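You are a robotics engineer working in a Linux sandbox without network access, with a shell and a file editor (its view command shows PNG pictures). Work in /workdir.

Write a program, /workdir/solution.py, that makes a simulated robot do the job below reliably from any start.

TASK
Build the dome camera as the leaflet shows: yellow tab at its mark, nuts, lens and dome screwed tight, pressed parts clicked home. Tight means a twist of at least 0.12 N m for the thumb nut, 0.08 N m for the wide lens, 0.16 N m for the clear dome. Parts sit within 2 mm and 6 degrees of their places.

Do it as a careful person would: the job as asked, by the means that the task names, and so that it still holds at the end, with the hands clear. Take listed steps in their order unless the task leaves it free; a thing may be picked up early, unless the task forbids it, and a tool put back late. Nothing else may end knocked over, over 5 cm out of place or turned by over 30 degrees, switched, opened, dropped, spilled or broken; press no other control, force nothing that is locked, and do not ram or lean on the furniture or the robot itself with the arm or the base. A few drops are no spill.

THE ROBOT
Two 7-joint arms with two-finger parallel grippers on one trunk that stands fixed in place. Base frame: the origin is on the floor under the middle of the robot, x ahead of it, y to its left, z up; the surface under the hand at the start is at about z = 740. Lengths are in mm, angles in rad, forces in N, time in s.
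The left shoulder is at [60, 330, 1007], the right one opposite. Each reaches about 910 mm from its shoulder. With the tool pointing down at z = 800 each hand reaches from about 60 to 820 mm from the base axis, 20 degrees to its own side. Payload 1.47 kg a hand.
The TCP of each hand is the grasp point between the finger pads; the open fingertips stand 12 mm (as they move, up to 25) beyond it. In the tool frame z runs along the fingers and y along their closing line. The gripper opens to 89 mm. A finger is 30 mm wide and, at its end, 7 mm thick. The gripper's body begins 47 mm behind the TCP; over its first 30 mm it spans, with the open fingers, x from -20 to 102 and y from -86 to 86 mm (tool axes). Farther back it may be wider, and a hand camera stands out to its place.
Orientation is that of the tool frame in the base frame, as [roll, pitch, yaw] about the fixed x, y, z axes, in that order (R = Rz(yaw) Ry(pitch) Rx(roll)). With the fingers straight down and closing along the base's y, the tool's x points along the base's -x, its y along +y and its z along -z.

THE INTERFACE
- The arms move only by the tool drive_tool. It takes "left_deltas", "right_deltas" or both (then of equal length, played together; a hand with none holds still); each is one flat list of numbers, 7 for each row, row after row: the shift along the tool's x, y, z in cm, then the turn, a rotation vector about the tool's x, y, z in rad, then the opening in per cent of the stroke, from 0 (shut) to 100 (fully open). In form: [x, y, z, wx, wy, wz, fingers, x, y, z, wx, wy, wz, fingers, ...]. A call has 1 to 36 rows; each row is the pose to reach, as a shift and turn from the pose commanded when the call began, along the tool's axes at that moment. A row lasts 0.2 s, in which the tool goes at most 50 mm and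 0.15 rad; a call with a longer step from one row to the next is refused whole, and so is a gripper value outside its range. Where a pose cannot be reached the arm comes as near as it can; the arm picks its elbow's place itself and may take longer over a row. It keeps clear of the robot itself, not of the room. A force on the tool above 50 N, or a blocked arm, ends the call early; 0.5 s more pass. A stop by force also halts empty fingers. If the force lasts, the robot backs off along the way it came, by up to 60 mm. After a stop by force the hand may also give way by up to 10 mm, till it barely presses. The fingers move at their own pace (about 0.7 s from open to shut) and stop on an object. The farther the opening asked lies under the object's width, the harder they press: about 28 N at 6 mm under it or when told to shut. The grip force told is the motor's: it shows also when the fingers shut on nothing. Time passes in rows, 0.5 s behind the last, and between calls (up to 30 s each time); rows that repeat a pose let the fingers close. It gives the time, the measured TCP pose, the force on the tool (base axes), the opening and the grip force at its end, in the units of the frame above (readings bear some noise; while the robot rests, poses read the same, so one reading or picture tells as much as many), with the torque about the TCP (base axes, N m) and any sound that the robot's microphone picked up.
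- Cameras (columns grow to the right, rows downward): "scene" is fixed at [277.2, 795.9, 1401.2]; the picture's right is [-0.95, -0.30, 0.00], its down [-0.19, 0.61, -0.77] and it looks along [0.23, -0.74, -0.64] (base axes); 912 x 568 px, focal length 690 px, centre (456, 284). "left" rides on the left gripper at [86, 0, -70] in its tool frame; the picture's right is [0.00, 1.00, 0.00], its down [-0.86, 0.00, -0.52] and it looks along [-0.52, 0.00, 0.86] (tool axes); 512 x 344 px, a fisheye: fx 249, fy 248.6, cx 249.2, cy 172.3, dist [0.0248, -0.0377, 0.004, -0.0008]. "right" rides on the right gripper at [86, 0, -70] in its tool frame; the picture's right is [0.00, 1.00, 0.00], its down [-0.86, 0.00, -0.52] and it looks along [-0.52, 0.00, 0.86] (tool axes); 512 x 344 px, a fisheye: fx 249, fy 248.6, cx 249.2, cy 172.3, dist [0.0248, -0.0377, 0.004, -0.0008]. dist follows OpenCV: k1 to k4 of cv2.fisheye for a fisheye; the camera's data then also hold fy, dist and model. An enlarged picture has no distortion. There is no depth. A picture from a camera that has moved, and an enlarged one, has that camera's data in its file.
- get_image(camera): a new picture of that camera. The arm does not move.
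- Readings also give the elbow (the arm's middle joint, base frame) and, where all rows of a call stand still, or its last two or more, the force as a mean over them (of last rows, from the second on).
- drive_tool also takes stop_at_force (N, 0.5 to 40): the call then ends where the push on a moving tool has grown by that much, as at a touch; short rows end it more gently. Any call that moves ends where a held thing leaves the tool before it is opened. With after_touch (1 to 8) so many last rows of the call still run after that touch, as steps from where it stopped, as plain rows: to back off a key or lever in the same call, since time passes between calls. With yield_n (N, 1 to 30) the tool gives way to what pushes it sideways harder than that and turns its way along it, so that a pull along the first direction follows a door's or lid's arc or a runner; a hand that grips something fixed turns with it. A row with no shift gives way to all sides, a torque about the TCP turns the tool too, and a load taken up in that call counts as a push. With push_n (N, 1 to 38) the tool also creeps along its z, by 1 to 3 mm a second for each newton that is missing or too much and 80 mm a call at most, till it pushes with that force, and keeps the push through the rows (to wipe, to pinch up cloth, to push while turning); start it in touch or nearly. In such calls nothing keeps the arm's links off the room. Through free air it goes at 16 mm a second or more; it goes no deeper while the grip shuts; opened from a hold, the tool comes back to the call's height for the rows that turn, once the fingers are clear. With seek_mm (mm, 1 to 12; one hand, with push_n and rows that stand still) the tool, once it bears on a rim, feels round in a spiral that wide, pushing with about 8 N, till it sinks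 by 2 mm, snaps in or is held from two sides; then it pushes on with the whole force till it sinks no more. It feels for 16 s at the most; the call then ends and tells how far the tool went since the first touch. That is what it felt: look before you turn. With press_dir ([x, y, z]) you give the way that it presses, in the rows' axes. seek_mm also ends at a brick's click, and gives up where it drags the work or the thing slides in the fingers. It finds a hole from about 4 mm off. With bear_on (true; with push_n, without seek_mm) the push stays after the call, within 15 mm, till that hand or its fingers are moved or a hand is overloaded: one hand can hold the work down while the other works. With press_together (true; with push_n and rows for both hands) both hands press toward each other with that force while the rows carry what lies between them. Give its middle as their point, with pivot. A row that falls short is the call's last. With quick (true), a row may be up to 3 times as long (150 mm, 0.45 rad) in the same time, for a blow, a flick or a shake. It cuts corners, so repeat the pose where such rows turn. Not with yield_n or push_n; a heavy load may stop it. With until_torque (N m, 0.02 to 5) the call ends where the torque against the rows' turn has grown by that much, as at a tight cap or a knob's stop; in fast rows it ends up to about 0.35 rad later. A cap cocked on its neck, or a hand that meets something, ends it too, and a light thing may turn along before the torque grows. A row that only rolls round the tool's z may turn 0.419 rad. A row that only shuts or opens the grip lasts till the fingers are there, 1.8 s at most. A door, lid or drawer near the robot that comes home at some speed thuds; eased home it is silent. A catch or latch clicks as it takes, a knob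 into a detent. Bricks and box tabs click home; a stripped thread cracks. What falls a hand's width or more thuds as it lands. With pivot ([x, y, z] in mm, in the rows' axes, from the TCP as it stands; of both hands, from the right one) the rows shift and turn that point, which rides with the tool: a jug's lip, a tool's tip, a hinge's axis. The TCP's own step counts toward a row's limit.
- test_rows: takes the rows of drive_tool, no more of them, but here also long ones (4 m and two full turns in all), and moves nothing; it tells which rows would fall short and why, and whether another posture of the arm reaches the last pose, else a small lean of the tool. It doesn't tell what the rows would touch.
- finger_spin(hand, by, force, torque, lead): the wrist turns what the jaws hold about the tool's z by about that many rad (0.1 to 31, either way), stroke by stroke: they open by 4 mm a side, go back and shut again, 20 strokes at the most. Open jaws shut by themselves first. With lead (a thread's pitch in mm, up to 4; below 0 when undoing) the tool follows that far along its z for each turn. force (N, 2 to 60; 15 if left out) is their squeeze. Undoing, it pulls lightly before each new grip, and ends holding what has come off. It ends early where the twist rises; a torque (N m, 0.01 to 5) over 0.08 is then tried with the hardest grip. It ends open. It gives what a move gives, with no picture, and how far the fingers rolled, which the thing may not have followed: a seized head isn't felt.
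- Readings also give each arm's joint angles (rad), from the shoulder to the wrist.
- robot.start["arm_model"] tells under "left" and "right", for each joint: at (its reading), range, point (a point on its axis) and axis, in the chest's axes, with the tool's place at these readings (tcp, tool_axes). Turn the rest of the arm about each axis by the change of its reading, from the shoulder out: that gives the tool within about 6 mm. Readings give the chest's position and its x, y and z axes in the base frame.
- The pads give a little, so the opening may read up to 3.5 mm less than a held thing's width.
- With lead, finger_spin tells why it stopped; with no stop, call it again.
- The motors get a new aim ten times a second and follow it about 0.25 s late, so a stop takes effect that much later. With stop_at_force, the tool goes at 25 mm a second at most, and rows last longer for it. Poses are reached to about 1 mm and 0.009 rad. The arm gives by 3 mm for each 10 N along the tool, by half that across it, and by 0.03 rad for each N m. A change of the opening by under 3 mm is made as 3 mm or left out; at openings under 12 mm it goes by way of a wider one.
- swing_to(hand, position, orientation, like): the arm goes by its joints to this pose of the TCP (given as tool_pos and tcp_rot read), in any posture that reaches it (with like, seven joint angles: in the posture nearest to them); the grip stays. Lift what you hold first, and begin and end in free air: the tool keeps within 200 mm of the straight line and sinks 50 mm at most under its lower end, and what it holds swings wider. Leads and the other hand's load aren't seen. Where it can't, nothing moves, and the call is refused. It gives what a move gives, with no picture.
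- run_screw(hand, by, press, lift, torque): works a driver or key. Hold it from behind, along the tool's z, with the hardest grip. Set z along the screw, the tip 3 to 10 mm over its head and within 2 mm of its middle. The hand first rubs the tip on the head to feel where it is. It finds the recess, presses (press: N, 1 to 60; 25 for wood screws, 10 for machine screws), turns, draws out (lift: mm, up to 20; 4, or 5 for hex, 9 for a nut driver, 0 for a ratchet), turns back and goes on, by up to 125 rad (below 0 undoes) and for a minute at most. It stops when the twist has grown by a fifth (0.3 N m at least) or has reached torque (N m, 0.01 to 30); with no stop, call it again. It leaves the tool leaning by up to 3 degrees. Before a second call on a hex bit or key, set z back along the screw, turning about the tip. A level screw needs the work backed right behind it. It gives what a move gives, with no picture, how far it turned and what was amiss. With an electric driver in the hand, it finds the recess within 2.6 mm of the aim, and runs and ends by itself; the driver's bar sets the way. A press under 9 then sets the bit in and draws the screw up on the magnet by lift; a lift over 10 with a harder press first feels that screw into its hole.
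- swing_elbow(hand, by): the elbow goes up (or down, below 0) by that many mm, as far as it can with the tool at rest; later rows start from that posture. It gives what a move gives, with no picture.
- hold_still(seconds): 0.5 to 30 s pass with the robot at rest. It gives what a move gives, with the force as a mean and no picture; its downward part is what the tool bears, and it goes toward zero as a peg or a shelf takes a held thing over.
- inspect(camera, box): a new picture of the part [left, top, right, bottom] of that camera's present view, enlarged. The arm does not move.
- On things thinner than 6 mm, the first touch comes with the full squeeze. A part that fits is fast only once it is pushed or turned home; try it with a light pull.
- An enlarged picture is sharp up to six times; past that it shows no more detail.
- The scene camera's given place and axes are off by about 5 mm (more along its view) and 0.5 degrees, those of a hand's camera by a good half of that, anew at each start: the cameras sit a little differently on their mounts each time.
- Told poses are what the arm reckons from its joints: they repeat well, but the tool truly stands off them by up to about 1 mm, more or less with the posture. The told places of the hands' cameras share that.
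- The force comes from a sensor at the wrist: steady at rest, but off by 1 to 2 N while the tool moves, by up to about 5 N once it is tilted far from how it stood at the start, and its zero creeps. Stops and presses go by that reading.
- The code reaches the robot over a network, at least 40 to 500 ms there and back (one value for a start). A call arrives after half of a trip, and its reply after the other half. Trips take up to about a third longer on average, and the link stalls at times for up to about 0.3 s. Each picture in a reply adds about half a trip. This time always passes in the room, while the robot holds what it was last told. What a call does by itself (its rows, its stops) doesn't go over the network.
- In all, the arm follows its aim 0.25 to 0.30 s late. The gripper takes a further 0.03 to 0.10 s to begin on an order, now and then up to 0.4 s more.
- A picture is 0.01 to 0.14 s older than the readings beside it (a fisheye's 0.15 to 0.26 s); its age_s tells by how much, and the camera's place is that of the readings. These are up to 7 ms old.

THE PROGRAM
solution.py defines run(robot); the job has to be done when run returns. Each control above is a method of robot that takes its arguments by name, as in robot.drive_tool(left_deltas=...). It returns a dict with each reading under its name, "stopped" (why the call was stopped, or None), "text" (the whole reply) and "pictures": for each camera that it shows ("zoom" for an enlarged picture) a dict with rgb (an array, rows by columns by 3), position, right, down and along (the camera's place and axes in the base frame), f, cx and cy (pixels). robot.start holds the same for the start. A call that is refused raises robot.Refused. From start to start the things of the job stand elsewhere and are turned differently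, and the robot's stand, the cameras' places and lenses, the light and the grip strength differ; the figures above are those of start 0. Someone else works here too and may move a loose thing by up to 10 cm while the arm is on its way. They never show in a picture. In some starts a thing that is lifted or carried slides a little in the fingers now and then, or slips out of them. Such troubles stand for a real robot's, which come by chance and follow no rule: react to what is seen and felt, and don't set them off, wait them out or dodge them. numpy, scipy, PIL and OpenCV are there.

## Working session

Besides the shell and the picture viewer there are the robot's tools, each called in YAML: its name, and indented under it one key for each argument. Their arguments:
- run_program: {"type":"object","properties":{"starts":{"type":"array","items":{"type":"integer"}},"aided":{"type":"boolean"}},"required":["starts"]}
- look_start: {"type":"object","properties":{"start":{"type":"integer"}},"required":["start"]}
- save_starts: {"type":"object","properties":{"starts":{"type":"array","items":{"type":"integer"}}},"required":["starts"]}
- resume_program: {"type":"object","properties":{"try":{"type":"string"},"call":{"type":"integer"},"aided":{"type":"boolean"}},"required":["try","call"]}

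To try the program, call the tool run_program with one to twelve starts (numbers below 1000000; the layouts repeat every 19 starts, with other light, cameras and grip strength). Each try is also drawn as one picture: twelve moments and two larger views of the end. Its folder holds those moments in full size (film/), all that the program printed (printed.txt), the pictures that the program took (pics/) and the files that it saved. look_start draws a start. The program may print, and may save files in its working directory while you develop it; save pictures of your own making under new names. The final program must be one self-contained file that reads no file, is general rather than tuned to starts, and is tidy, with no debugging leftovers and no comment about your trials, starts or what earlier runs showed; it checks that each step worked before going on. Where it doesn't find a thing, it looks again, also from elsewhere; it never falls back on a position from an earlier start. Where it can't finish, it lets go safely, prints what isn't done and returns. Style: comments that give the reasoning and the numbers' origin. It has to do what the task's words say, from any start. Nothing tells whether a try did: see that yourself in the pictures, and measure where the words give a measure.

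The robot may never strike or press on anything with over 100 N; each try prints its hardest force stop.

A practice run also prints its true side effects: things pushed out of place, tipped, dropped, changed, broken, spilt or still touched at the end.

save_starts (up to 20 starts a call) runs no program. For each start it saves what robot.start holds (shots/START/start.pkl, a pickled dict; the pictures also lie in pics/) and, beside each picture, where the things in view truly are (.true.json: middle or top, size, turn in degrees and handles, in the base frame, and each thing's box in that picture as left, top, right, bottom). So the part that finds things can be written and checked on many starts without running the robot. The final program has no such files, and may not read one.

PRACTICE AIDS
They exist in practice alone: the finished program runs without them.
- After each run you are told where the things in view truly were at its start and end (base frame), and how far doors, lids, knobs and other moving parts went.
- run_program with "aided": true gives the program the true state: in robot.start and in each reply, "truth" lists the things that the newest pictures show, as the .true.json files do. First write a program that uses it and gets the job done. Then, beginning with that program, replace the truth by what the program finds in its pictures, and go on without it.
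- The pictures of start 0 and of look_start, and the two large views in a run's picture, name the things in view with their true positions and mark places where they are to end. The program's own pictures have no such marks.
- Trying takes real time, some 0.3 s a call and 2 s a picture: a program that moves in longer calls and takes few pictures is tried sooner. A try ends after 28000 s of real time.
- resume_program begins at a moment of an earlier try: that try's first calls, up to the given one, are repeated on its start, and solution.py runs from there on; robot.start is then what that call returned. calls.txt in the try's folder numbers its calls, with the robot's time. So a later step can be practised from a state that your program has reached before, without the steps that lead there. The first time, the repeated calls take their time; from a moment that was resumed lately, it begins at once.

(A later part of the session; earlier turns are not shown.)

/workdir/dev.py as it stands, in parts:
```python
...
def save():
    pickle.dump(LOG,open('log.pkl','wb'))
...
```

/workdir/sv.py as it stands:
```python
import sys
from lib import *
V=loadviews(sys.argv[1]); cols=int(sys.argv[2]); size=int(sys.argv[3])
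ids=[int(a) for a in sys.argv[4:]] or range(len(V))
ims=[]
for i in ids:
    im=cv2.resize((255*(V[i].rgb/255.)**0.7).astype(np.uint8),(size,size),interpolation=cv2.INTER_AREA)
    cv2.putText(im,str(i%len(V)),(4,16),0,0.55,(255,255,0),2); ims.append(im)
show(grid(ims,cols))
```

```bash
cd /workdir; cat runs/031_start0/printed.txt | cut -c1-230 | head -105;  python3 sv.py 031 6 320
```

```text
resumed [0. 0. 0. 0. 0. 0.]
 view 0 [529.95  44.77 739.91] yaw 0.00 sup 0.88 130
[('camera ba', 122.0, 740.0), ('infrared ', 50.0, 785.0), ('wide lens', -110.0, 794.0)]
True
touch t 712.4 [529.8  86.4 802.9] yaw -0.008 lean 0.788 F [-0.6  0.1  0.3] T [-0.03 -0.06  0.04] gap 0.0 23.0 | stopped in row 11 (left hand): the force on the tool changed by as much as was asked 
[-0.14 23.42 29.85]
bear t 714.2 [530.3  85.8 801.7] yaw -0.015 lean 0.795 F [-5.7  7.5 15.1] T [-0.19  0.03 -0.07] gap 0.0 22.2 |  
[ 0.41 22.69 28.78]
R t 714.2 [530.3  36.3 824.3] yaw 1.566 lean 0.004 F [ 2.5 -1.2 -0.5] T [-0.04  0.02 -0.1 ] gap 30.0 28.6 |  
-0.08336738662679988 [('camera ba', 122.0, 740.0), ('infrared ', 50.0, 785.0), ('wide lens', -110.0, 793.0)]
 turn -1 -0.137 [-6.5  7.7 16.7] [('camera ba', 122.0, 740.0), ('infrared ', 50.0, 785.0), ('wide lens', -106.0, 793.0)]
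 turn -1 -0.142 [-6.   7.1 16.6] [('camera ba', 122.0, 740.0), ('infrared ', 50.0, 785.0), ('wide lens', -102.0, 793.0)]
 turn -1 -0.129 [-5.7  6.7 16.4] [('camera ba', 122.0, 740.0), ('infrared ', 50.0, 785.0), ('wide lens', -98.0, 793.0)]
 turn -1 -0.088 [-5.4  6.2 16.3] [('camera ba', 122.0, 740.0), ('infrared ', 50.0, 785.0), ('wide lens', -95.0, 793.0)]
 turn -1 -0.068 [-5.1  6.  16.1] [('camera ba', 122.0, 740.0), ('infrared ', 50.0, 785.0), ('wide lens', -90.0, 793.0)]
 turn -1 -0.043 [-5.   5.8 15.9] [('camera ba', 122.0, 740.0), ('infrared ', 50.0, 785.0), ('wide lens', -86.0, 793.0)]
 turn 1 0.037 [-3.6  4.3 15.2] [('camera ba', 122.0, 740.0), ('infrared ', 50.0, 785.0), ('wide lens', -90.0, 793.0)]
 turn 1 0.033 [-4.7  6.4 17.9] [('camera ba', 122.0, 740.0), ('infrared ', 49.0, 785.0), ('wide lens', -94.0, 793.0)]
 turn 1 0.045 [-3.9  5.9 17.5] [('camera ba', 122.0, 740.0), ('infrared ', 48.0, 785.0), ('wide lens', -98.0, 793.0)]
 turn 1 0.074 [-2.6  4.7 17.2] [('camera ba', 122.0, 740.0), ('infrared ', 48.0, 785.0), ('wide lens', -101.0, 793.0)]
 turn 1 0.109 [-2.6  4.5 17. ] [('camera ba', 122.0, 740.0), ('infrared ', 47.0, 785.0), ('wide lens', -103.0, 793.0)]
 turn 1 0.126 [-2.   4.3 16.9] [('camera ba', 122.0, 740.0), ('infrared ', 47.0, 785.0), ('wide lens', -106.0, 793.0)]
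 turn 1 0.128 [-1.6  4.  16.8] [('camera ba', 122.0, 740.0), ('infrared ', 46.0, 785.0), ('wide lens', -109.0, 793.0)]
 turn 1 0.130 [-1.4  4.  16.9] [('camera ba', 122.0, 740.0), ('infrared ', 46.0, 785.0), ('wide lens', -113.0, 793.0)]
 turn 1 0.161 [-1.2  3.7 17. ] [('camera ba', 122.0, 740.0), ('infrared ', 45.0, 785.0), ('wide lens', -116.0, 793.0)]
 turn -1 -0.143 [-1.2  3.2 16.8] [('camera ba', 122.0, 740.0), ('infrared ', 45.0, 785.0), ('wide lens', -112.0, 793.0)]
 turn -1 -0.126 [-1.5  3.2 17.1] [('camera ba', 122.0, 740.0), ('infrared ', 45.0, 785.0), ('wide lens', -109.0, 793.0)]
 turn -1 -0.109 [-1.4  3.1 16.9] [('camera ba', 122.0, 740.0), ('infrared ', 45.0, 785.0), ('wide lens', -104.0, 793.0)]
 turn 1 0.135 [-0.6  3.2 16.5] [('camera ba', 122.0, 740.0), ('infrared ', 45.0, 785.0), ('wide lens', -108.0, 793.0)]
[('camera ba', 121.0, 740.0), ('infrared ', 45.0, 785.0), ('wide lens', -108.0, 794.0)]
 view 1 [ 414.45 -163.06  747.23] yaw 0.00 sup 0.98 193
seal 34 t 755.5 [ 414.4 -163.2  774.8] yaw -3.289 lean 0.007 F [ 0.7  0.1 -0.3] T [0.01 0.1  0.  ] gap 33.6 0.1 |  
seal 31 t 757.4 [ 414.3 -163.2  774.8] yaw -3.289 lean 0.007 F [ 0.6  0.2 -0.2] T [-0.01  0.09  0.  ] gap 30.8 0.5 |  
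seal 28 t 759.3 [ 414.3 -163.2  774.8] yaw -3.289 lean 0.007 F [ 0.6  0.  -0.4] T [0.02 0.1  0.  ] gap 27.2 1.0 |  
lifted t 760.9 [ 413.8 -163.5  799.7] yaw -3.289 lean 0.007 F [ 0.6 -0.2 -0.6] T [0.05 0.09 0.  ] gap 27.2 1.7 |  
[{'name': 'light seal', 'centre': [414.0, -163.0, 772.0], 'size': [37.0, 37.0, 10.0], 'yaw': 96.0, 'tilt': 0, 'foot_top_z': [767.0, 777.0]}]
 view 6 [530.56  43.54 739.9 ] yaw 0.00 sup 0.83 128
  aim miss [-0.03  0.14  0.27]
seal t770 [ 0.53  0.07 63.13] [-0.1 -0.5  0.5] F [ 0.5  0.2 -0.1] gap 26.8 e on the tool changed by as much as was asked 
[{'name': 'light seal', 'centre': [414.0, -163.0, 753.0], 'size': [37.0, 37.0, 10.0], 'yaw': 96.0, 'tilt': 0, 'foot_top_z': [748.0, 758.0]}]
 press 6 t772 [ 0.07 -0.35 62.93] [ 0.1 -0.6  0.6] F [0.8 1.  2.5] gap 26.8  
 press 12 t773 [-0.01 -0.44 62.33] [ 0.1 -0.8  0.6] F [0.3 0.6 7.8] gap 27.2  
 press 20 t774 [-0.09 -0.61 61.44] [ 0.6 -1.3  0.6] F [ 2.   1.5 13.8] gap 28.3  
 eased t775 [-0.03 -0.61 63.23] [-0.  -0.6  0.5] F [ 0.6  0.2 -0.3] gap 26.4  
[{'name': 'light seal', 'centre': [414.0, -163.0, 753.0], 'size': [37.0, 37.0, 10.0], 'yaw': 96.0, 'tilt': 0, 'foot_top_z': [748.0, 758.0]}]
[{'name': 'light seal', 'centre': [414.0, -163.0, 753.0], 'size': [37.0, 37.0, 10.0], 'yaw': 96.0, 'tilt': 0, 'foot_top_z': [748.0, 758.0]}]
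CK seal clock 779.0
 view 10 [ 586.93 -308.84  747.5 ] yaw -0.00 sup 0.98 133
gripped t 786.8 [ 587.  -309.1  804.9] yaw 1.500 lean 0.008 F [ 0.4 -0.5  0. ] T [0.03 0.15 0.03] gap 54.3 27.9 |  
 in hand view 11 [ 0.15  0.29 57.4 ] [ 0.08  0.04 57.75] [-0. -0. -0.] sup 0.96 136
 view 12 [530.24  43.05 740.12] yaw 0.00 sup 0.59 140
  aim miss [ 0.29 -0.51 -0.23]
housing t804 [0.32 0.2  4.93] [-0.6  0.1  0. ] F [ 0.4 -0.2 -0.2] gap 54.3 e on the tool changed by as much as was asked 
 press 10 t805 [0.31 0.14 4.63] [-0.6 -0.1 -0.1] F [ 0.4 -0.3  5.2] gap 54.3  
 press 20 t806 [0.14 0.06 4.43] [-0.3 -0.2 -0. ] F [ 0.4  0.5 13.5] gap 54.3  
 press 30 t807 [0.45 0.08 2.34] [ 0.1 -0.8 -0.1] F [ 1.6  1.2 19.9] gap 54.3  heard: snap
 eased t808 [0.39 0.75 3.33] [-0.6  0.1 -0.1] F [ 0.9 -0.5 -2.6] gap 54.3  
[{'name': 'camera shell', 'centre': [530.0, 44.0, 765.0], 'size': [112.0, 112.0, 41.0], 'yaw': 89.0, 'tilt': 0, 'foot_top_z': [744.0, 785.0]}]
 view 13 [ 621.45 -170.44  747.24] yaw -0.00 sup 0.85 134
gripped t 819.2 [ 621.6 -170.5  775.2] yaw 1.501 lean 0.007 F [ 0.5  0.2 -0.3] T [0.   0.07 0.  ] gap 53.2 27.3 |  
 in hand view 14 [ 0.07  0.31 27.96] [-0.23  0.12 28.  ] [-0.01  0.   -0.  ] sup 0.69 134
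liner t 820.7 [ 621.1 -170.8  799.9] yaw 1.501 lean 0.007 F [ 0.6  0.  -0.7] T [0.02 0.09 0.  ] gap 53.2 26.8 |  
 view 15 [530.03  43.91 739.99] yaw 0.00 sup 0.77 146
  aim miss [-0.16  0.09 -0.91]
liner t834 [-0.04  0.08 42.91] [-0.5  0.4 -0.1] F [ 0.2  0.3 -0.1] gap 52.8 e on the tool changed by as much as was asked 
[{'name': 'dome liner', 'centre': [530.0, 44.0, 796.0], 'size': [53.0, 53.0, 24.0], 'yaw': 57.0, 'tilt': 0, 'foot_top_z': [784.0, 808.0]}]
 press 6 t836 [-0.28 -0.09 42.91] [-0.5  0.3  0.1] F [1.2 2.  2.4] gap 52.8  
 press 12 t837 [-0.41  0.01 39.91] [-0.2  0.2  0.1] F [0.7 1.6 4.6] gap 52.8  
 press 20 t838 [-0.53 -0.01 39.81] [-0.1 -0.   0.1] F [ 2.3  1.9 13.2] gap 52.8  
 press 30 t839 [-0.2  -0.37 38.62] [-0.  -0.5  0.3] F [ 0.8  2.6 21.7] gap 52.8  
 eased t840 [ 0.16 -1.02 43.01] [-0.5  0.4 -0.1] F [ 0.6  0.1 -0.6] gap 52.8  
[{'name': 'dome liner', 'centre': [530.0, 43.0, 793.0], 'size': [53.0, 53.0, 24.0], 'yaw': 55.0, 'tilt': 0, 'foot_top_z': [781.0, 805.0]}]
CK liner clock 844.1
 view 19 [652.19 -29.67 739.69] yaw -0.00 sup 0.95 184
gripped t 854.5 [652.8 -29.4 763.5] yaw 1.503 lean 0.004 F [ 0.6  0.  -0.5] T [0.02 0.08 0.01] gap 58.3 16.5 |  
 in hand view 20 [ 0.4   0.55 23.81] [ 0.06 -0.05 24.07] [-0. -0. -0.] sup 0.97 180
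dome t 856.0 [652.4 -29.7 788.3] yaw 1.503 lean 0.004 F [ 0.8  0.1 -0.8] T [0.01 0.12 0.  ] gap 58.3 17.2 |  
 view 21 [529.7   42.74 740.1 ] yaw -0.00 sup 0.53 146
  aim miss [-0.09 -0.26 -0.23]
dome t870 [ 0.27  0.17 42.93] [-0.2 -0.2 -0.1] F [ 0.4 -0.2  0.3] gap 58.0 e on the tool changed by as much as was asked 
[{'name': 'clear dome', 'centre': [530.0, 44.0, 806.0], 'size': [59.0, 59.0, 46.0], 'yaw': -82.0, 'tilt': 3, 'foot_top_z': [780.0, 831.0]}]
 press 6 t871 [ 0.11  0.34 43.03] [-0.3 -0.6 -0. ] F [0.5 0.1 3. ] gap 58.0  
 eased t872 [ 0.13  0.15 43.13] [-0.5 -0.4 -0. ] F [ 0.6 -0.2  0.2] gap 58.0  
CK dome_on clock 873.4
grip -2.48 t885 [-0.36  0.46 43.03] [  -0.3    0.5 -123.3] F [ 0.7 -0.1 -0.3] gap 59.3  
[0.03 0.04 0.03 0.04 0.04 0.03 0.03 0.03 0.03 0.04] t903 [ 0.04  0.18 41.93] [ -0.2  -0.1 -49.6] F [-1.3 -0.7  4. ] gap 59.3  
[('camera ba', 121.0, 740.0), ('dome line', 55.0, 781.0), ('camera sh', 89.0, 744.0), ('clear dom', -8.0, 780.0)]
grip -2.48 t917 [ 0.39  0.57 41.73] [  -0.3    0.1 -123.2] F [ 0.  -0.3  1.9] gap 58.7  
[0.02 0.02 0.02 0.01 0.02 0.01 0.01 0.02 0.02 0.02] t935 [ 0.8   0.92 40.43] [ -0.   -0.2 -49.7] F [1.9 0.4 4.5] gap 58.7  
[('camera ba', 121.0, 740.0), ('dome line', 54.0, 781.0), ('camera sh', 88.0, 744.0), ('clear dom', 65.0, 779.0)]
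grip -2.47 t949 [ 0.08  0.03 39.73] [  -0.2    0.3 -123.5] F [ 0.7  0.  -0.6] gap 58.3  
[0.03 0.03 0.03 0.02 0.03 0.02 0.03 0.02 0.03 0.02] t967 [ 0.5  -0.07 38.33] [ -0.4   0.2 -49.9] F [-0.9 -0.4  4.1] gap 58.3  
[('camera ba', 120.0, 740.0), ('dome line', 54.0, 781.0), ('camera sh', 88.0, 744.0), ('clear dom', 139.0, 777.0)]
grip -2.48 t981 [ 0.71  0.13 37.43] [   0.    -0.1 -123.2] F [ 0.9 -0.1 -0.7] gap 58.7  
[0.05] t984 [ 0.78  0.08 37.33] [  -0.    -0.1 -151.7] F [-0.6 -0.5  3.3] gap 58.7  
[('camera ba', 120.0, 740.0), ('dome line', 54.0, 781.0), ('camera sh', 88.0, 744.0), ('clear dom', 110.0, 777.0)]
grip -0.00 t993 [-0.08  0.   36.03] [ 0.2 -0.5 94.5] F [-0.6 -0.9 -0.6] gap 59.3  
 turn 0.030 t996 [ 0.23  0.19 35.93] [-0.1 -0.7 86.6] F [-4.3 -2.3  9.9] gap 59.3  
      [('camera ba', 120.0, 740.0), ('dome line', 54.0, 781.0), ('camera sh', 88.0, 744.0), ('clear dom', 102.0, 777.0)]
 turn 0.020 t997 [ 0.37  0.36 35.83] [-0.2 -0.7 78.5] F [-1.7 -1.3  9.3] gap 59.3  
      [('camera ba', 120.0, 740.0), ('dome line', 54.0, 781.0), ('camera sh', 88.0, 744.0), ('clear dom', 94.0, 777.0)]
 turn 0.020 t998 [ 0.51  0.47 35.83] [-0.1 -0.6 70.5] F [-2.2 -1.4  9.3] gap 59.3  
      [('camera ba', 120.0, 740.0), ('dome line', 54.0, 781.0), ('camera sh', 88.0, 744.0), ('clear dom', 86.0, 777.0)]
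 turn 0.020 t1000 [ 0.47  0.63 35.83] [-0.2 -0.6 62.6] F [-1.8 -1.4  8.6] gap 59.3  
      [('camera ba', 120.0, 740.0), ('dome line', 54.0, 781.0), ('camera sh', 88.0, 744.0), ('clear dom', 78.0, 777.0)]
```

View /workdir/tmp/m.png

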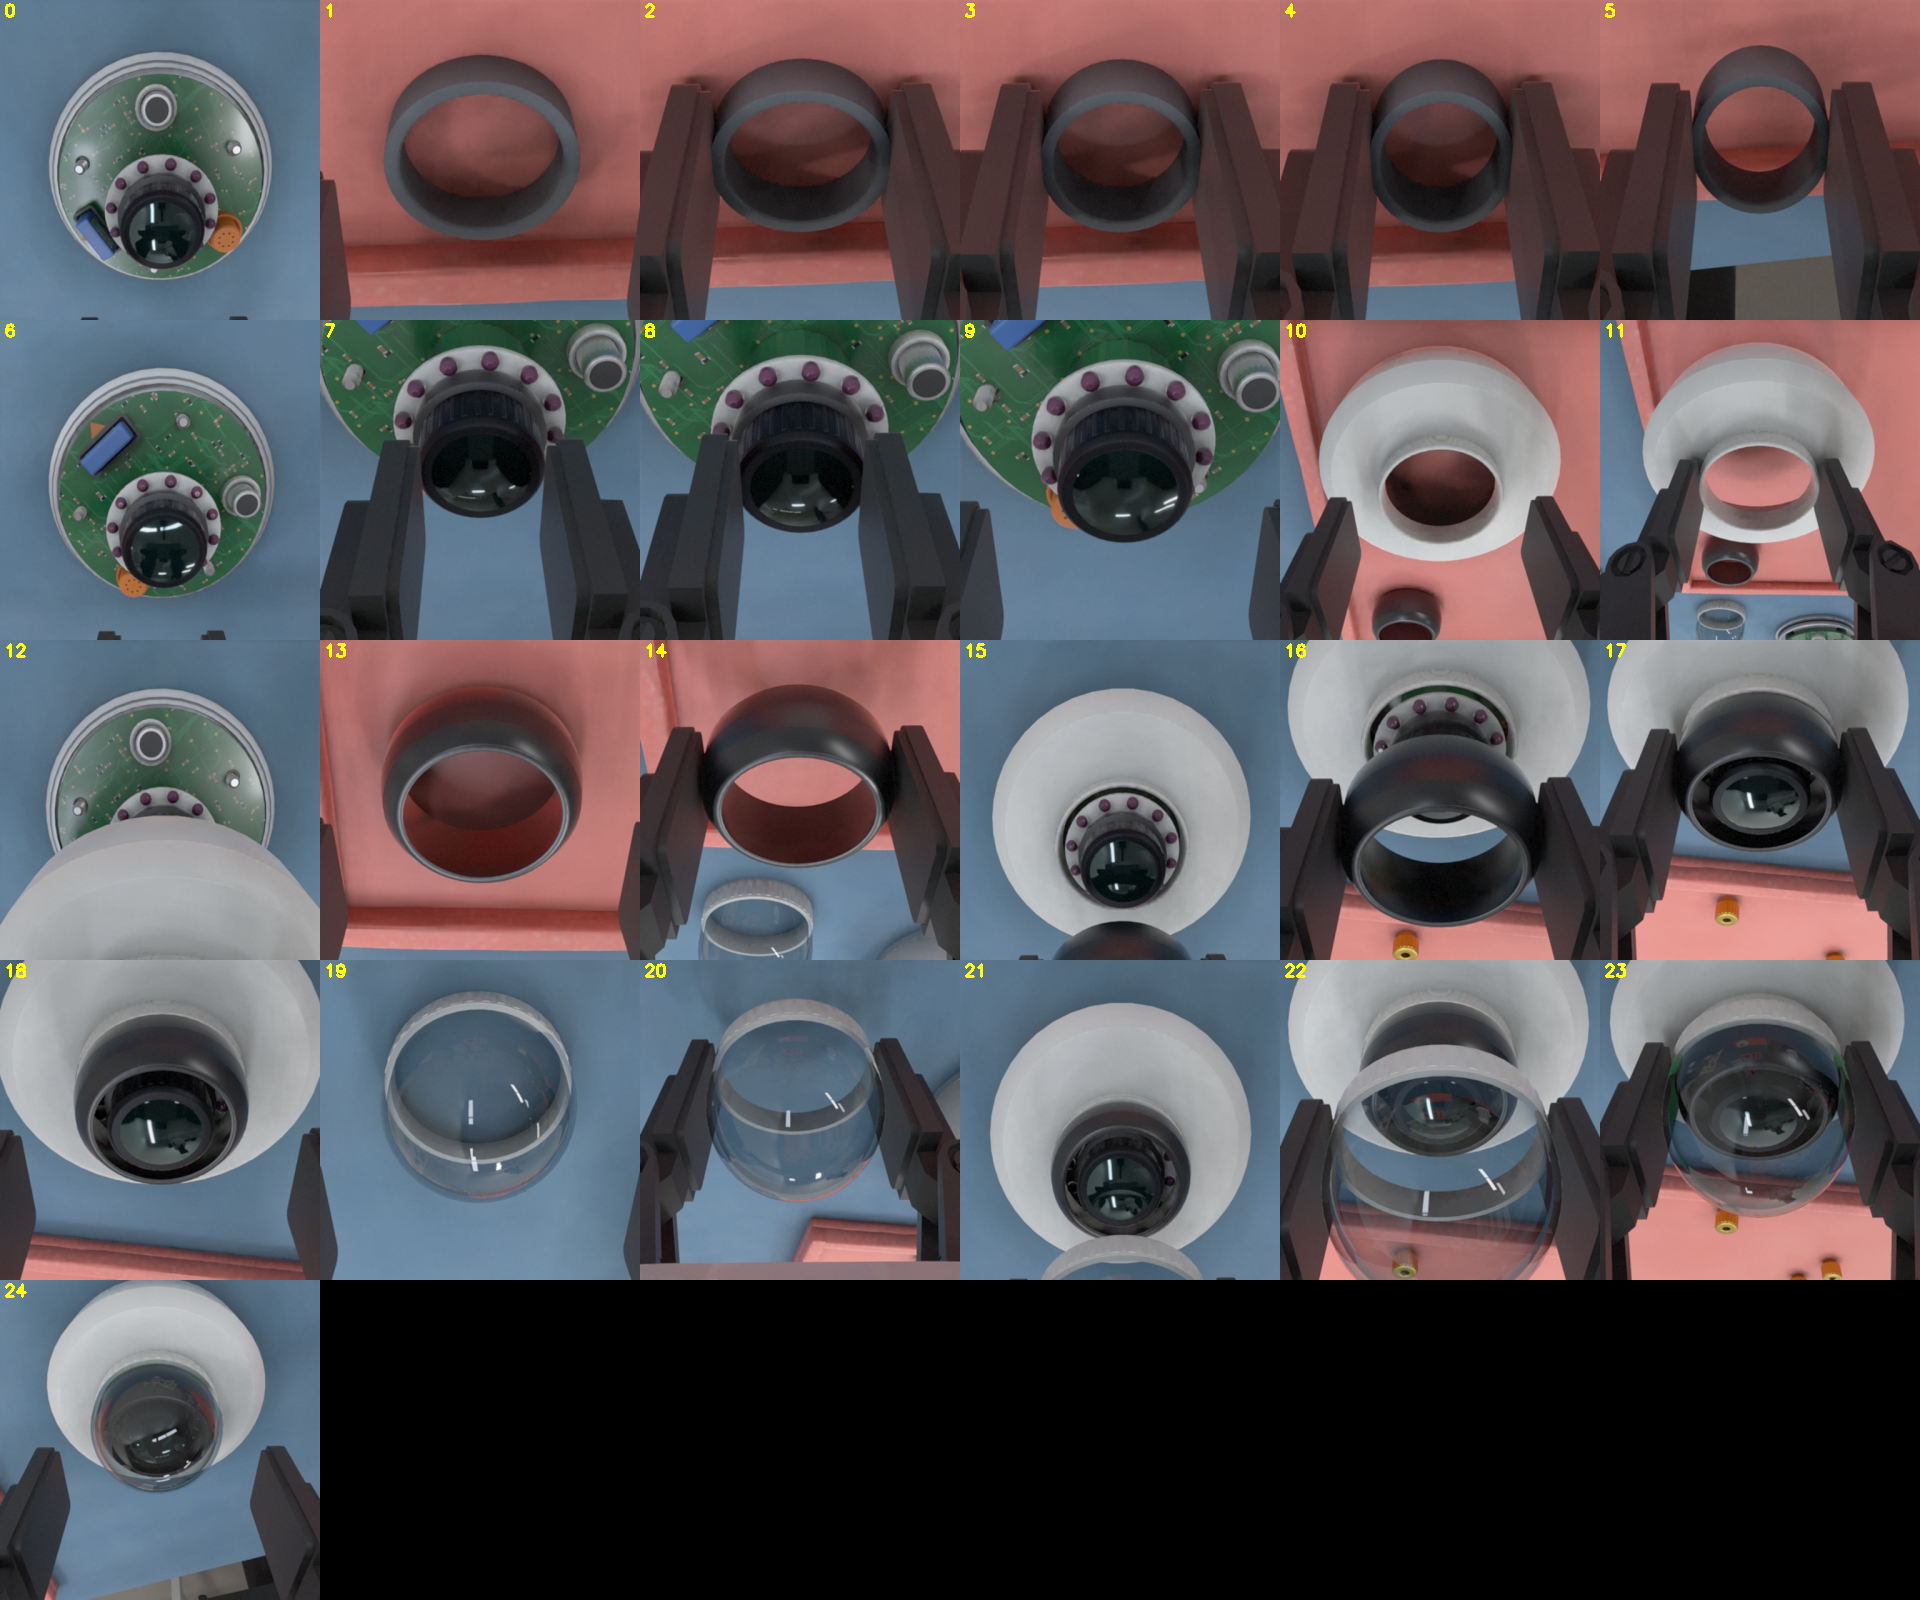

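View /workdir/runs/031_start0/film.png

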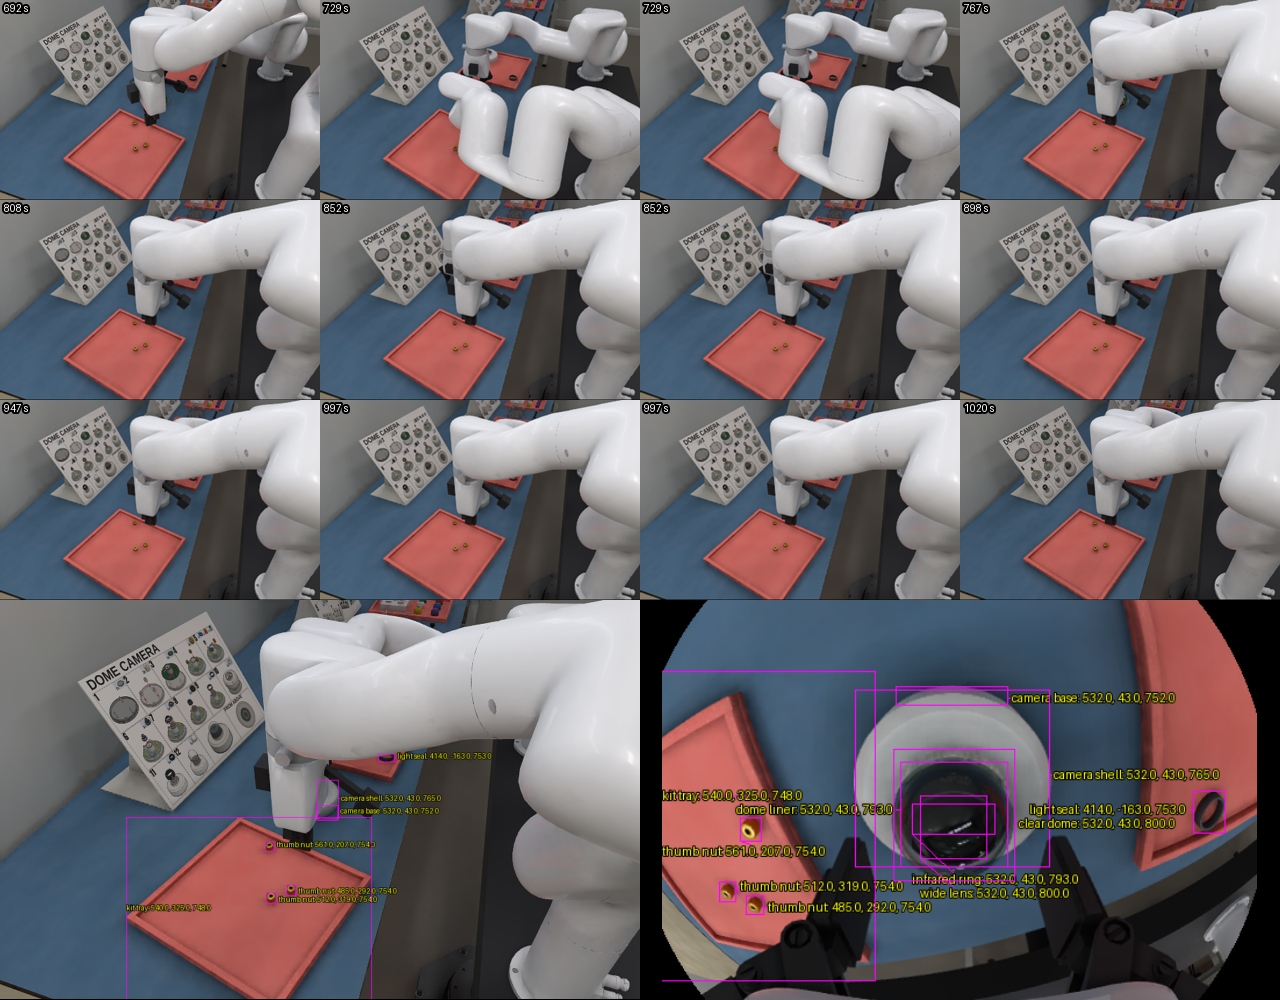

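```bash
cd /workdir; ls tmp | head -100; ls pics | head; cat e9.py; cat e8.py | head -40
```

```text
cal0_left.npy
cal0_right.npy
ck.py
fing.pkl
fing2.pkl
m.png
m2.png
m3.png
m4.png
m5.png
ov0.png
ov1.png
ov2.png
ov3.png
ov4.png
def main(robot,s):
    L,R=s.L,s.R
    print([k for k in s.link.reading])
    s.bd=Pose.upright((524,43,755),math.radians(131))
    c=s.card; a=math.radians(55); rot=math.radians(78)
    yaw=c.yaw-math.pi/2     # camera on the side of the card's lower edge (+y)
    def corner(at_,axes,gap): return Pose(at_-axes@np.array([-15.5,0,tip_depth(gap)+0.5]),axes)
    A=tool_axes(yaw,-a)
    print('tool z',A[:,2],'x',A[:,0],'card y',c.axes[:,1])
    t=corner(c.outer((0,6.95-9.5,1.0)),A,22)
    L.opening=34
    ok=L.travel(at(t.at,830,yaw),830); print(ok)
    L.go(t.shifted((0,0,25))); show(L,'tilted'); c2=find(L,CARD,c,25,yawslack=0.05,zs=0.3)
    t=corner(c2.outer((0,6.95-9.5,1.0)),A,22)
    L.go(t.shifted((0,0,8))); L.drive(L.line(t,2)+[t],stop_at_force=5); show(L,'down'); print(t.at)
    L.set_gap(14); show(L,'grip'); g=L.pose.inverse()*c2
    L.go(L.pose.shifted((0,0,20)),pace=10); L.look((L.pose*g).at,25)
    edge=Pose((0,6.95,0))
    want=c2*edge*Pose((0,0,0),turn((-rot,0,0)))*edge.inverse()
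    t=want*g.inverse()
    L.go(t.shifted((0,0,15))); L.look((L.pose*g).at,25); show(L,'turned'); print(t.at)
    lower(L,18,force=3,pace=1); brief(L,'stand',g,want)
    L.set_gap(32); L.go(L.pose.shifted((0,0,30)),pace=10)
    up=c2*edge*Pose((0,0,0),turn((-math.pi/2,0,0)))*edge.inverse()
    mid=up.outer((0,0,3.3))
    L.go(at(mid,748+14+15+25,yaw)); L.look(mid,25)
    print(tru(L,'radio card'))
    L.go(at(mid,748+7.5+25.3,yaw),pace=5); L.set_gap(14); show(L,'grip')
    g=L.pose.inverse()*Pose.upright((*mid[:2],748),c2.yaw+math.pi)   # slot frame: label faces -y
    L.go(L.pose.shifted((0,0,25)),pace=10); L.look((L.pose*g).at+7*UP,25)
    yaw=s.bd.yaw+wrap(yaw-c2.yaw-math.pi)
    over(s,L,g,(*SLOT,9),yaw); L.look(s.bd.outer((*SLOT,7)),30)
    lower(L,8,force=3,pace=1); brief(L,'card',g,s.bd)
    for F in (6,12): still(L,4,push_n=F); brief(L,' push %d'%F,g,s.bd)
    L.drive([L.pose.shifted((0,0,4))]*2)
    L.set_gap(27); L.go(L.pose.shifted((0,0,20)),pace=10); L.look(s.bd.outer((*SLOT,7)),30)
    checkpoint(s,'card')
    m=s.T['night module'][0]
    yaw=bestyaw(L,m.at,[m.yaw+math.pi/2,m.yaw-math.pi/2]); print('module yaw',yaw)
    g=pick(L,MODULE,m,yaw,14,20,11,yawslack=0.1,radius=25)
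    yaw=s.bd.yaw+wrap(yaw_of(L.pose)-(L.pose*g).yaw)
    over(s,L,g,(0,0,32),yaw,clear=45); L.look(s.bd.outer((0,0,30)),30)
    lower(L,9,force=3,pace=1); brief(L,'module',g,s.bd)
    for F in (6,12): still(L,4,push_n=F); brief(L,' push %d'%F,g,s.bd)
    L.drive([L.pose.shifted((0,0,4))]*2)
    L.set_gap(24); L.go(L.pose.shifted((0,0,20)),pace=10); L.look(s.bd.outer((0,0,30)),30)
    thumb(L,s.bd.outer((0,0,48)),yaw,(10,20,30,38),ref=s.bd)
    L.look(s.bd.outer((0,0,30)),60)
    L.travel(at((450,330),930,yaw),930)
    checkpoint(s,'module')
def main(robot,s):
    L,R=s.L,s.R
    s.bd=Pose.upright((*s.bd.at[:2],755.0),s.bd.yaw)
    for name,shape,w,hh,sock in (('drying capsule',CAPSULE,14,13,CAPSULE_SOCKET),('microphone',MICROPHONE,11.8,13.5,MIC_SOCKET)):
        g=pick(L,shape,s.T[name][0],0.8,w,hh,7,off=0)
        a=heading(s.bd.outer((*sock,0))-s.bd.at); yaw=bestyaw(L,s.bd.at,[a,a+math.pi])
        over(s,L,g,(*sock,9),yaw)
        L.look(s.bd.outer((*sock,7)),25)
        lower(L,8,force=3,pace=1); brief(L,name,g,s.bd)
        for F in (6,12): still(L,4,push_n=F); brief(L,' push %d'%F,g,s.bd)
        L.drive([L.pose.shifted((0,0,4))]*2)
        L.set_gap(w+6); L.go(L.pose.shifted((0,0,20)),pace=10)
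        find(L,shape,s.bd*Pose((*sock,2)),20,reach=2,zs=2)
        thumb(L,s.bd.outer((*sock,1.6+hh+4)),yaw,(10,20,30,38),ref=s.bd)
        find(L,shape,s.bd*Pose((*sock,2)),20,reach=2,zs=2)
    checkpoint(s,'mic')
    # card: flat to a clear spot, then stand it up
    c=s.T['radio card'][0]
    yaw=bestyaw(L,c.at,[c.yaw+math.pi/2,c.yaw-math.pi/2])
    g=pick(L,CARD,c,yaw,21.7,6.6,1.5,yawslack=0.05)
    spot=np.array([600,290,748.0]); az=L.azimuth(spot)
    want=Pose.upright(spot+1*UP,az-math.pi/2); t=want*g.inverse()
    L.travel(t.shifted((0,0,10)),830); lower(L,14,force=3); brief(L,'card down',g,want)
    L.set_gap(32); L.go(L.pose.shifted((0,0,25)),pace=10)
    s.card=find(L,CARD,want.shifted((0,0,-1)),25,yawslack=0.05,zs=0.3)
    checkpoint(s,'card_flat')
```

```bash
cd /workdir; for r in 002 003 004 005 006; do echo $r; ls runs/${r}_start0/pics | grep png | tr '\n' ' '; echo; done; cat lib.py; cat mont.py
```

```text
002
000_left.png 000_right.png 000_scene.png 001_zoom.png 002_zoom.png 
003
000_left.png 000_right.png 000_scene.png 002_right.png 003_zoom.png 004_zoom.png 005_zoom.png 006_zoom.png 007_zoom.png 008_zoom.png 009_zoom.png 010_zoom.png 011_zoom.png 012_zoom.png 013_zoom.png 014_zoom.png 015_zoom.png 016_zoom.png 017_zoom.png 018_zoom.png 019_zoom.png 021_zoom.png 022_zoom.png 023_zoom.png 024_zoom.png 025_zoom.png 026_zoom.png 027_zoom.png 028_zoom.png 
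004
000_left.png 000_right.png 000_scene.png 002_right.png 003_zoom.png 004_zoom.png 005_zoom.png 006_zoom.png 007_zoom.png 
005
000_left.png 000_right.png 000_scene.png 003_zoom.png 006_zoom.png 008_zoom.png 012_zoom.png 014_zoom.png 016_zoom.png 020_zoom.png 022_zoom.png 024_zoom.png 028_zoom.png 030_zoom.png 032_zoom.png 036_zoom.png 038_zoom.png 040_zoom.png 044_zoom.png 046_zoom.png 048_zoom.png 052_zoom.png 054_zoom.png 057_zoom.png 060_zoom.png 063_zoom.png 065_zoom.png 069_zoom.png 071_zoom.png 073_zoom.png 079_zoom.png 081_zoom.png 084_zoom.png 087_zoom.png 090_zoom.png 092_zoom.png 096_zoom.png 098_zoom.png 100_zoom.png 104_zoom.png 106_zoom.png 108_zoom.png 112_zoom.png 114_zoom.png 116_zoom.png 
006
000_left.png 000_right.png 000_scene.png 007_zoom.png 011_zoom.png 016_zoom.png 021_zoom.png 025_zoom.png 030_zoom.png 035_zoom.png 039_zoom.png 044_zoom.png 051_zoom.png 053_zoom.png 055_zoom.png 057_zoom.png 060_zoom.png 062_zoom.png 116_zoom.png 121_zoom.png 125_zoom.png 130_zoom.png 134_zoom.png 139_zoom.png 144_zoom.png 148_zoom.png 153_zoom.png 159_zoom.png 162_zoom.png 164_zoom.png 166_zoom.png 168_zoom.png 170_zoom.png 
import glob, pickle, json
for _f in sorted(glob.glob('/workdir/src/[a-y]*.py')): exec(compile(open(_f).read(),_f,'exec'))
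import tools as T
from tools import show, grid
from PIL import Image
def asview(p): return View(p,Pose(p['position'],T.axes(p)))
def draw(view,items,s=1.0,gamma=0.65):
    im=cv2.resize((255*(view.rgb/255.)**gamma).astype(np.uint8),None,fx=s,fy=s,interpolation=cv2.INTER_CUBIC)
    cols=[(255,255,0),(0,255,255),(255,0,255),(0,255,0),(255,128,0),(255,255,255)]
    for it in items:
        m=outline(view,*it)
        for u,g in zip((m.pixels+0.5)*s-0.5,m.groups):
            cv2.circle(im,(int(u[0]*16),int(u[1]*16)),12,cols[g%6],-1,cv2.LINE_AA,4)
    return im
def resid(view,shape,pose,w=0.8):
    m=outline(view,shape,pose); sc=view.px_per_mm(pose.at)
    o,s=trace(view,m,w*sc)
    return ' '.join('%5.2f/%.2f'%(np.median(o[k])/sc,1.48*np.median(abs(o[k]-np.median(o[k])))/sc) if (k:=(m.groups==g)&(s>1.5)).sum()>3 else '     -    ' for g in range(len(shape.edges)))
def loadviews(run):
    out=[]
    for d in pickle.load(open(glob.glob('/workdir/runs/%s*/views.pkl'%run)[0],'rb')):
        tool=Pose(*d['tool'])
        v=View(dict(rgb=d['rgb'],f=d['f'],cx=d['c'][0],cy=d['c'][1]),Pose(*d['cam']),finger_boxes(tool,d['gap'],1.0)); v.tool=tool; v.gap=d['gap']; v.clock=d['clock']; v.tag=d.get('tag'); v.side=d['side']; out.append(v)
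    return out
def aspic(v):
    A=v.camera.axes; return dict(rgb=v.rgb,f=v.f,cx=v.centre[0],cy=v.centre[1],position=v.camera.at,right=A[:,0],down=A[:,1],along=A[:,2])
np.set_printoptions(precision=2, suppress=True, linewidth=170)
import sys,numpy as np
from PIL import Image, ImageDraw
out,cols,size=sys.argv[1],int(sys.argv[2]),int(sys.argv[3])
fs=sys.argv[4:]
ims=[]
for f in fs:
    im=Image.open(f).convert('RGB'); 
    if size: im=im.resize((size,int(size*im.height/im.width)),Image.LANCZOS)
    ImageDraw.Draw(im).text((3,3),'/'.join(f.split('/')[-3:]).replace('/pics',''),fill=(255,255,0))
    ims.append(im)
w=max(i.width for i in ims);h=max(i.height for i in ims)
M=Image.new('RGB',(w*cols,h*((len(ims)+cols-1)//cols)))
for k,i in enumerate(ims): M.paste(i,(w*(k%cols),h*(k//cols)))
M.save(out)
```

```bash
cd /workdir; python3 mont.py tmp/m.png 4 470 runs/004_start0/pics/00[3-7]_zoom.png runs/003_start0/pics/01[0-6]_zoom.png
```

```text
(no output)
```

View /workdir/tmp/m.png

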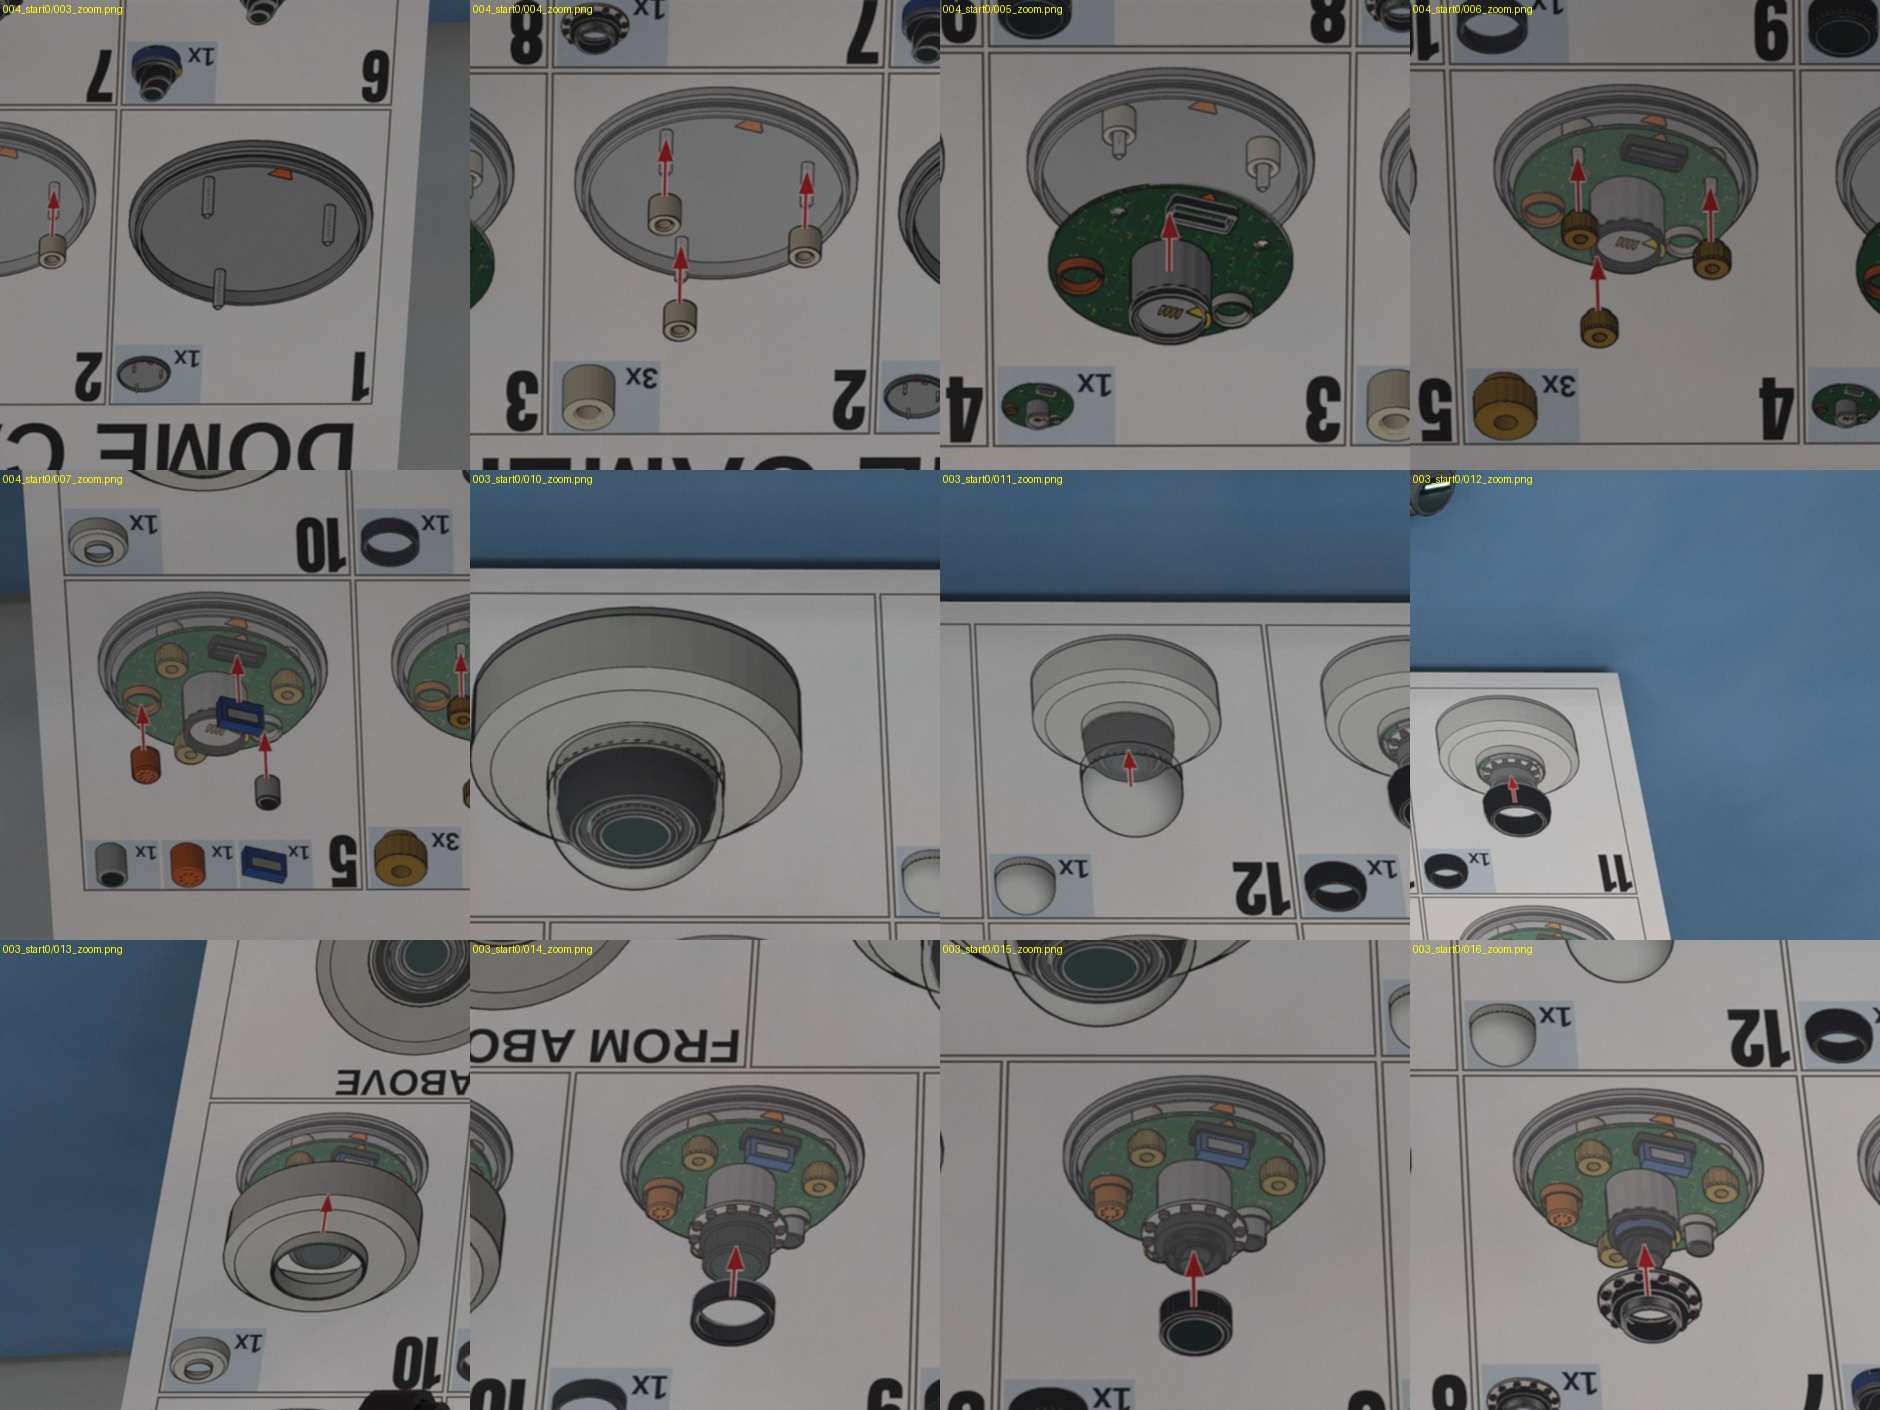

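```bash
cd /workdir; python3 - <<'EOF'
from PIL import Image
import numpy as np, cv2
def crop(f,box,s):
    im=Image.open(f).convert('RGB'); W=im.width/470
    im=im.crop([int(v*W) for v in box]).rotate(180).resize((s,s),Image.BICUBIC)
    return (255*(np.array(im)/255.)**0.55).astype(np.uint8)
p='runs/003_start0/pics/%s_zoom.png'
print(Image.open(p%'012').size)
a=crop(p%'012',(30,250,170,390),620); b=crop(p%'010',(60,210,280,430),620); c=crop(p%'014',(180,220,350,390),620)
Image.fromarray(np.hstack([a,b,c])).save('tmp/m.png')
EOF
```

```text
(512, 512)
```

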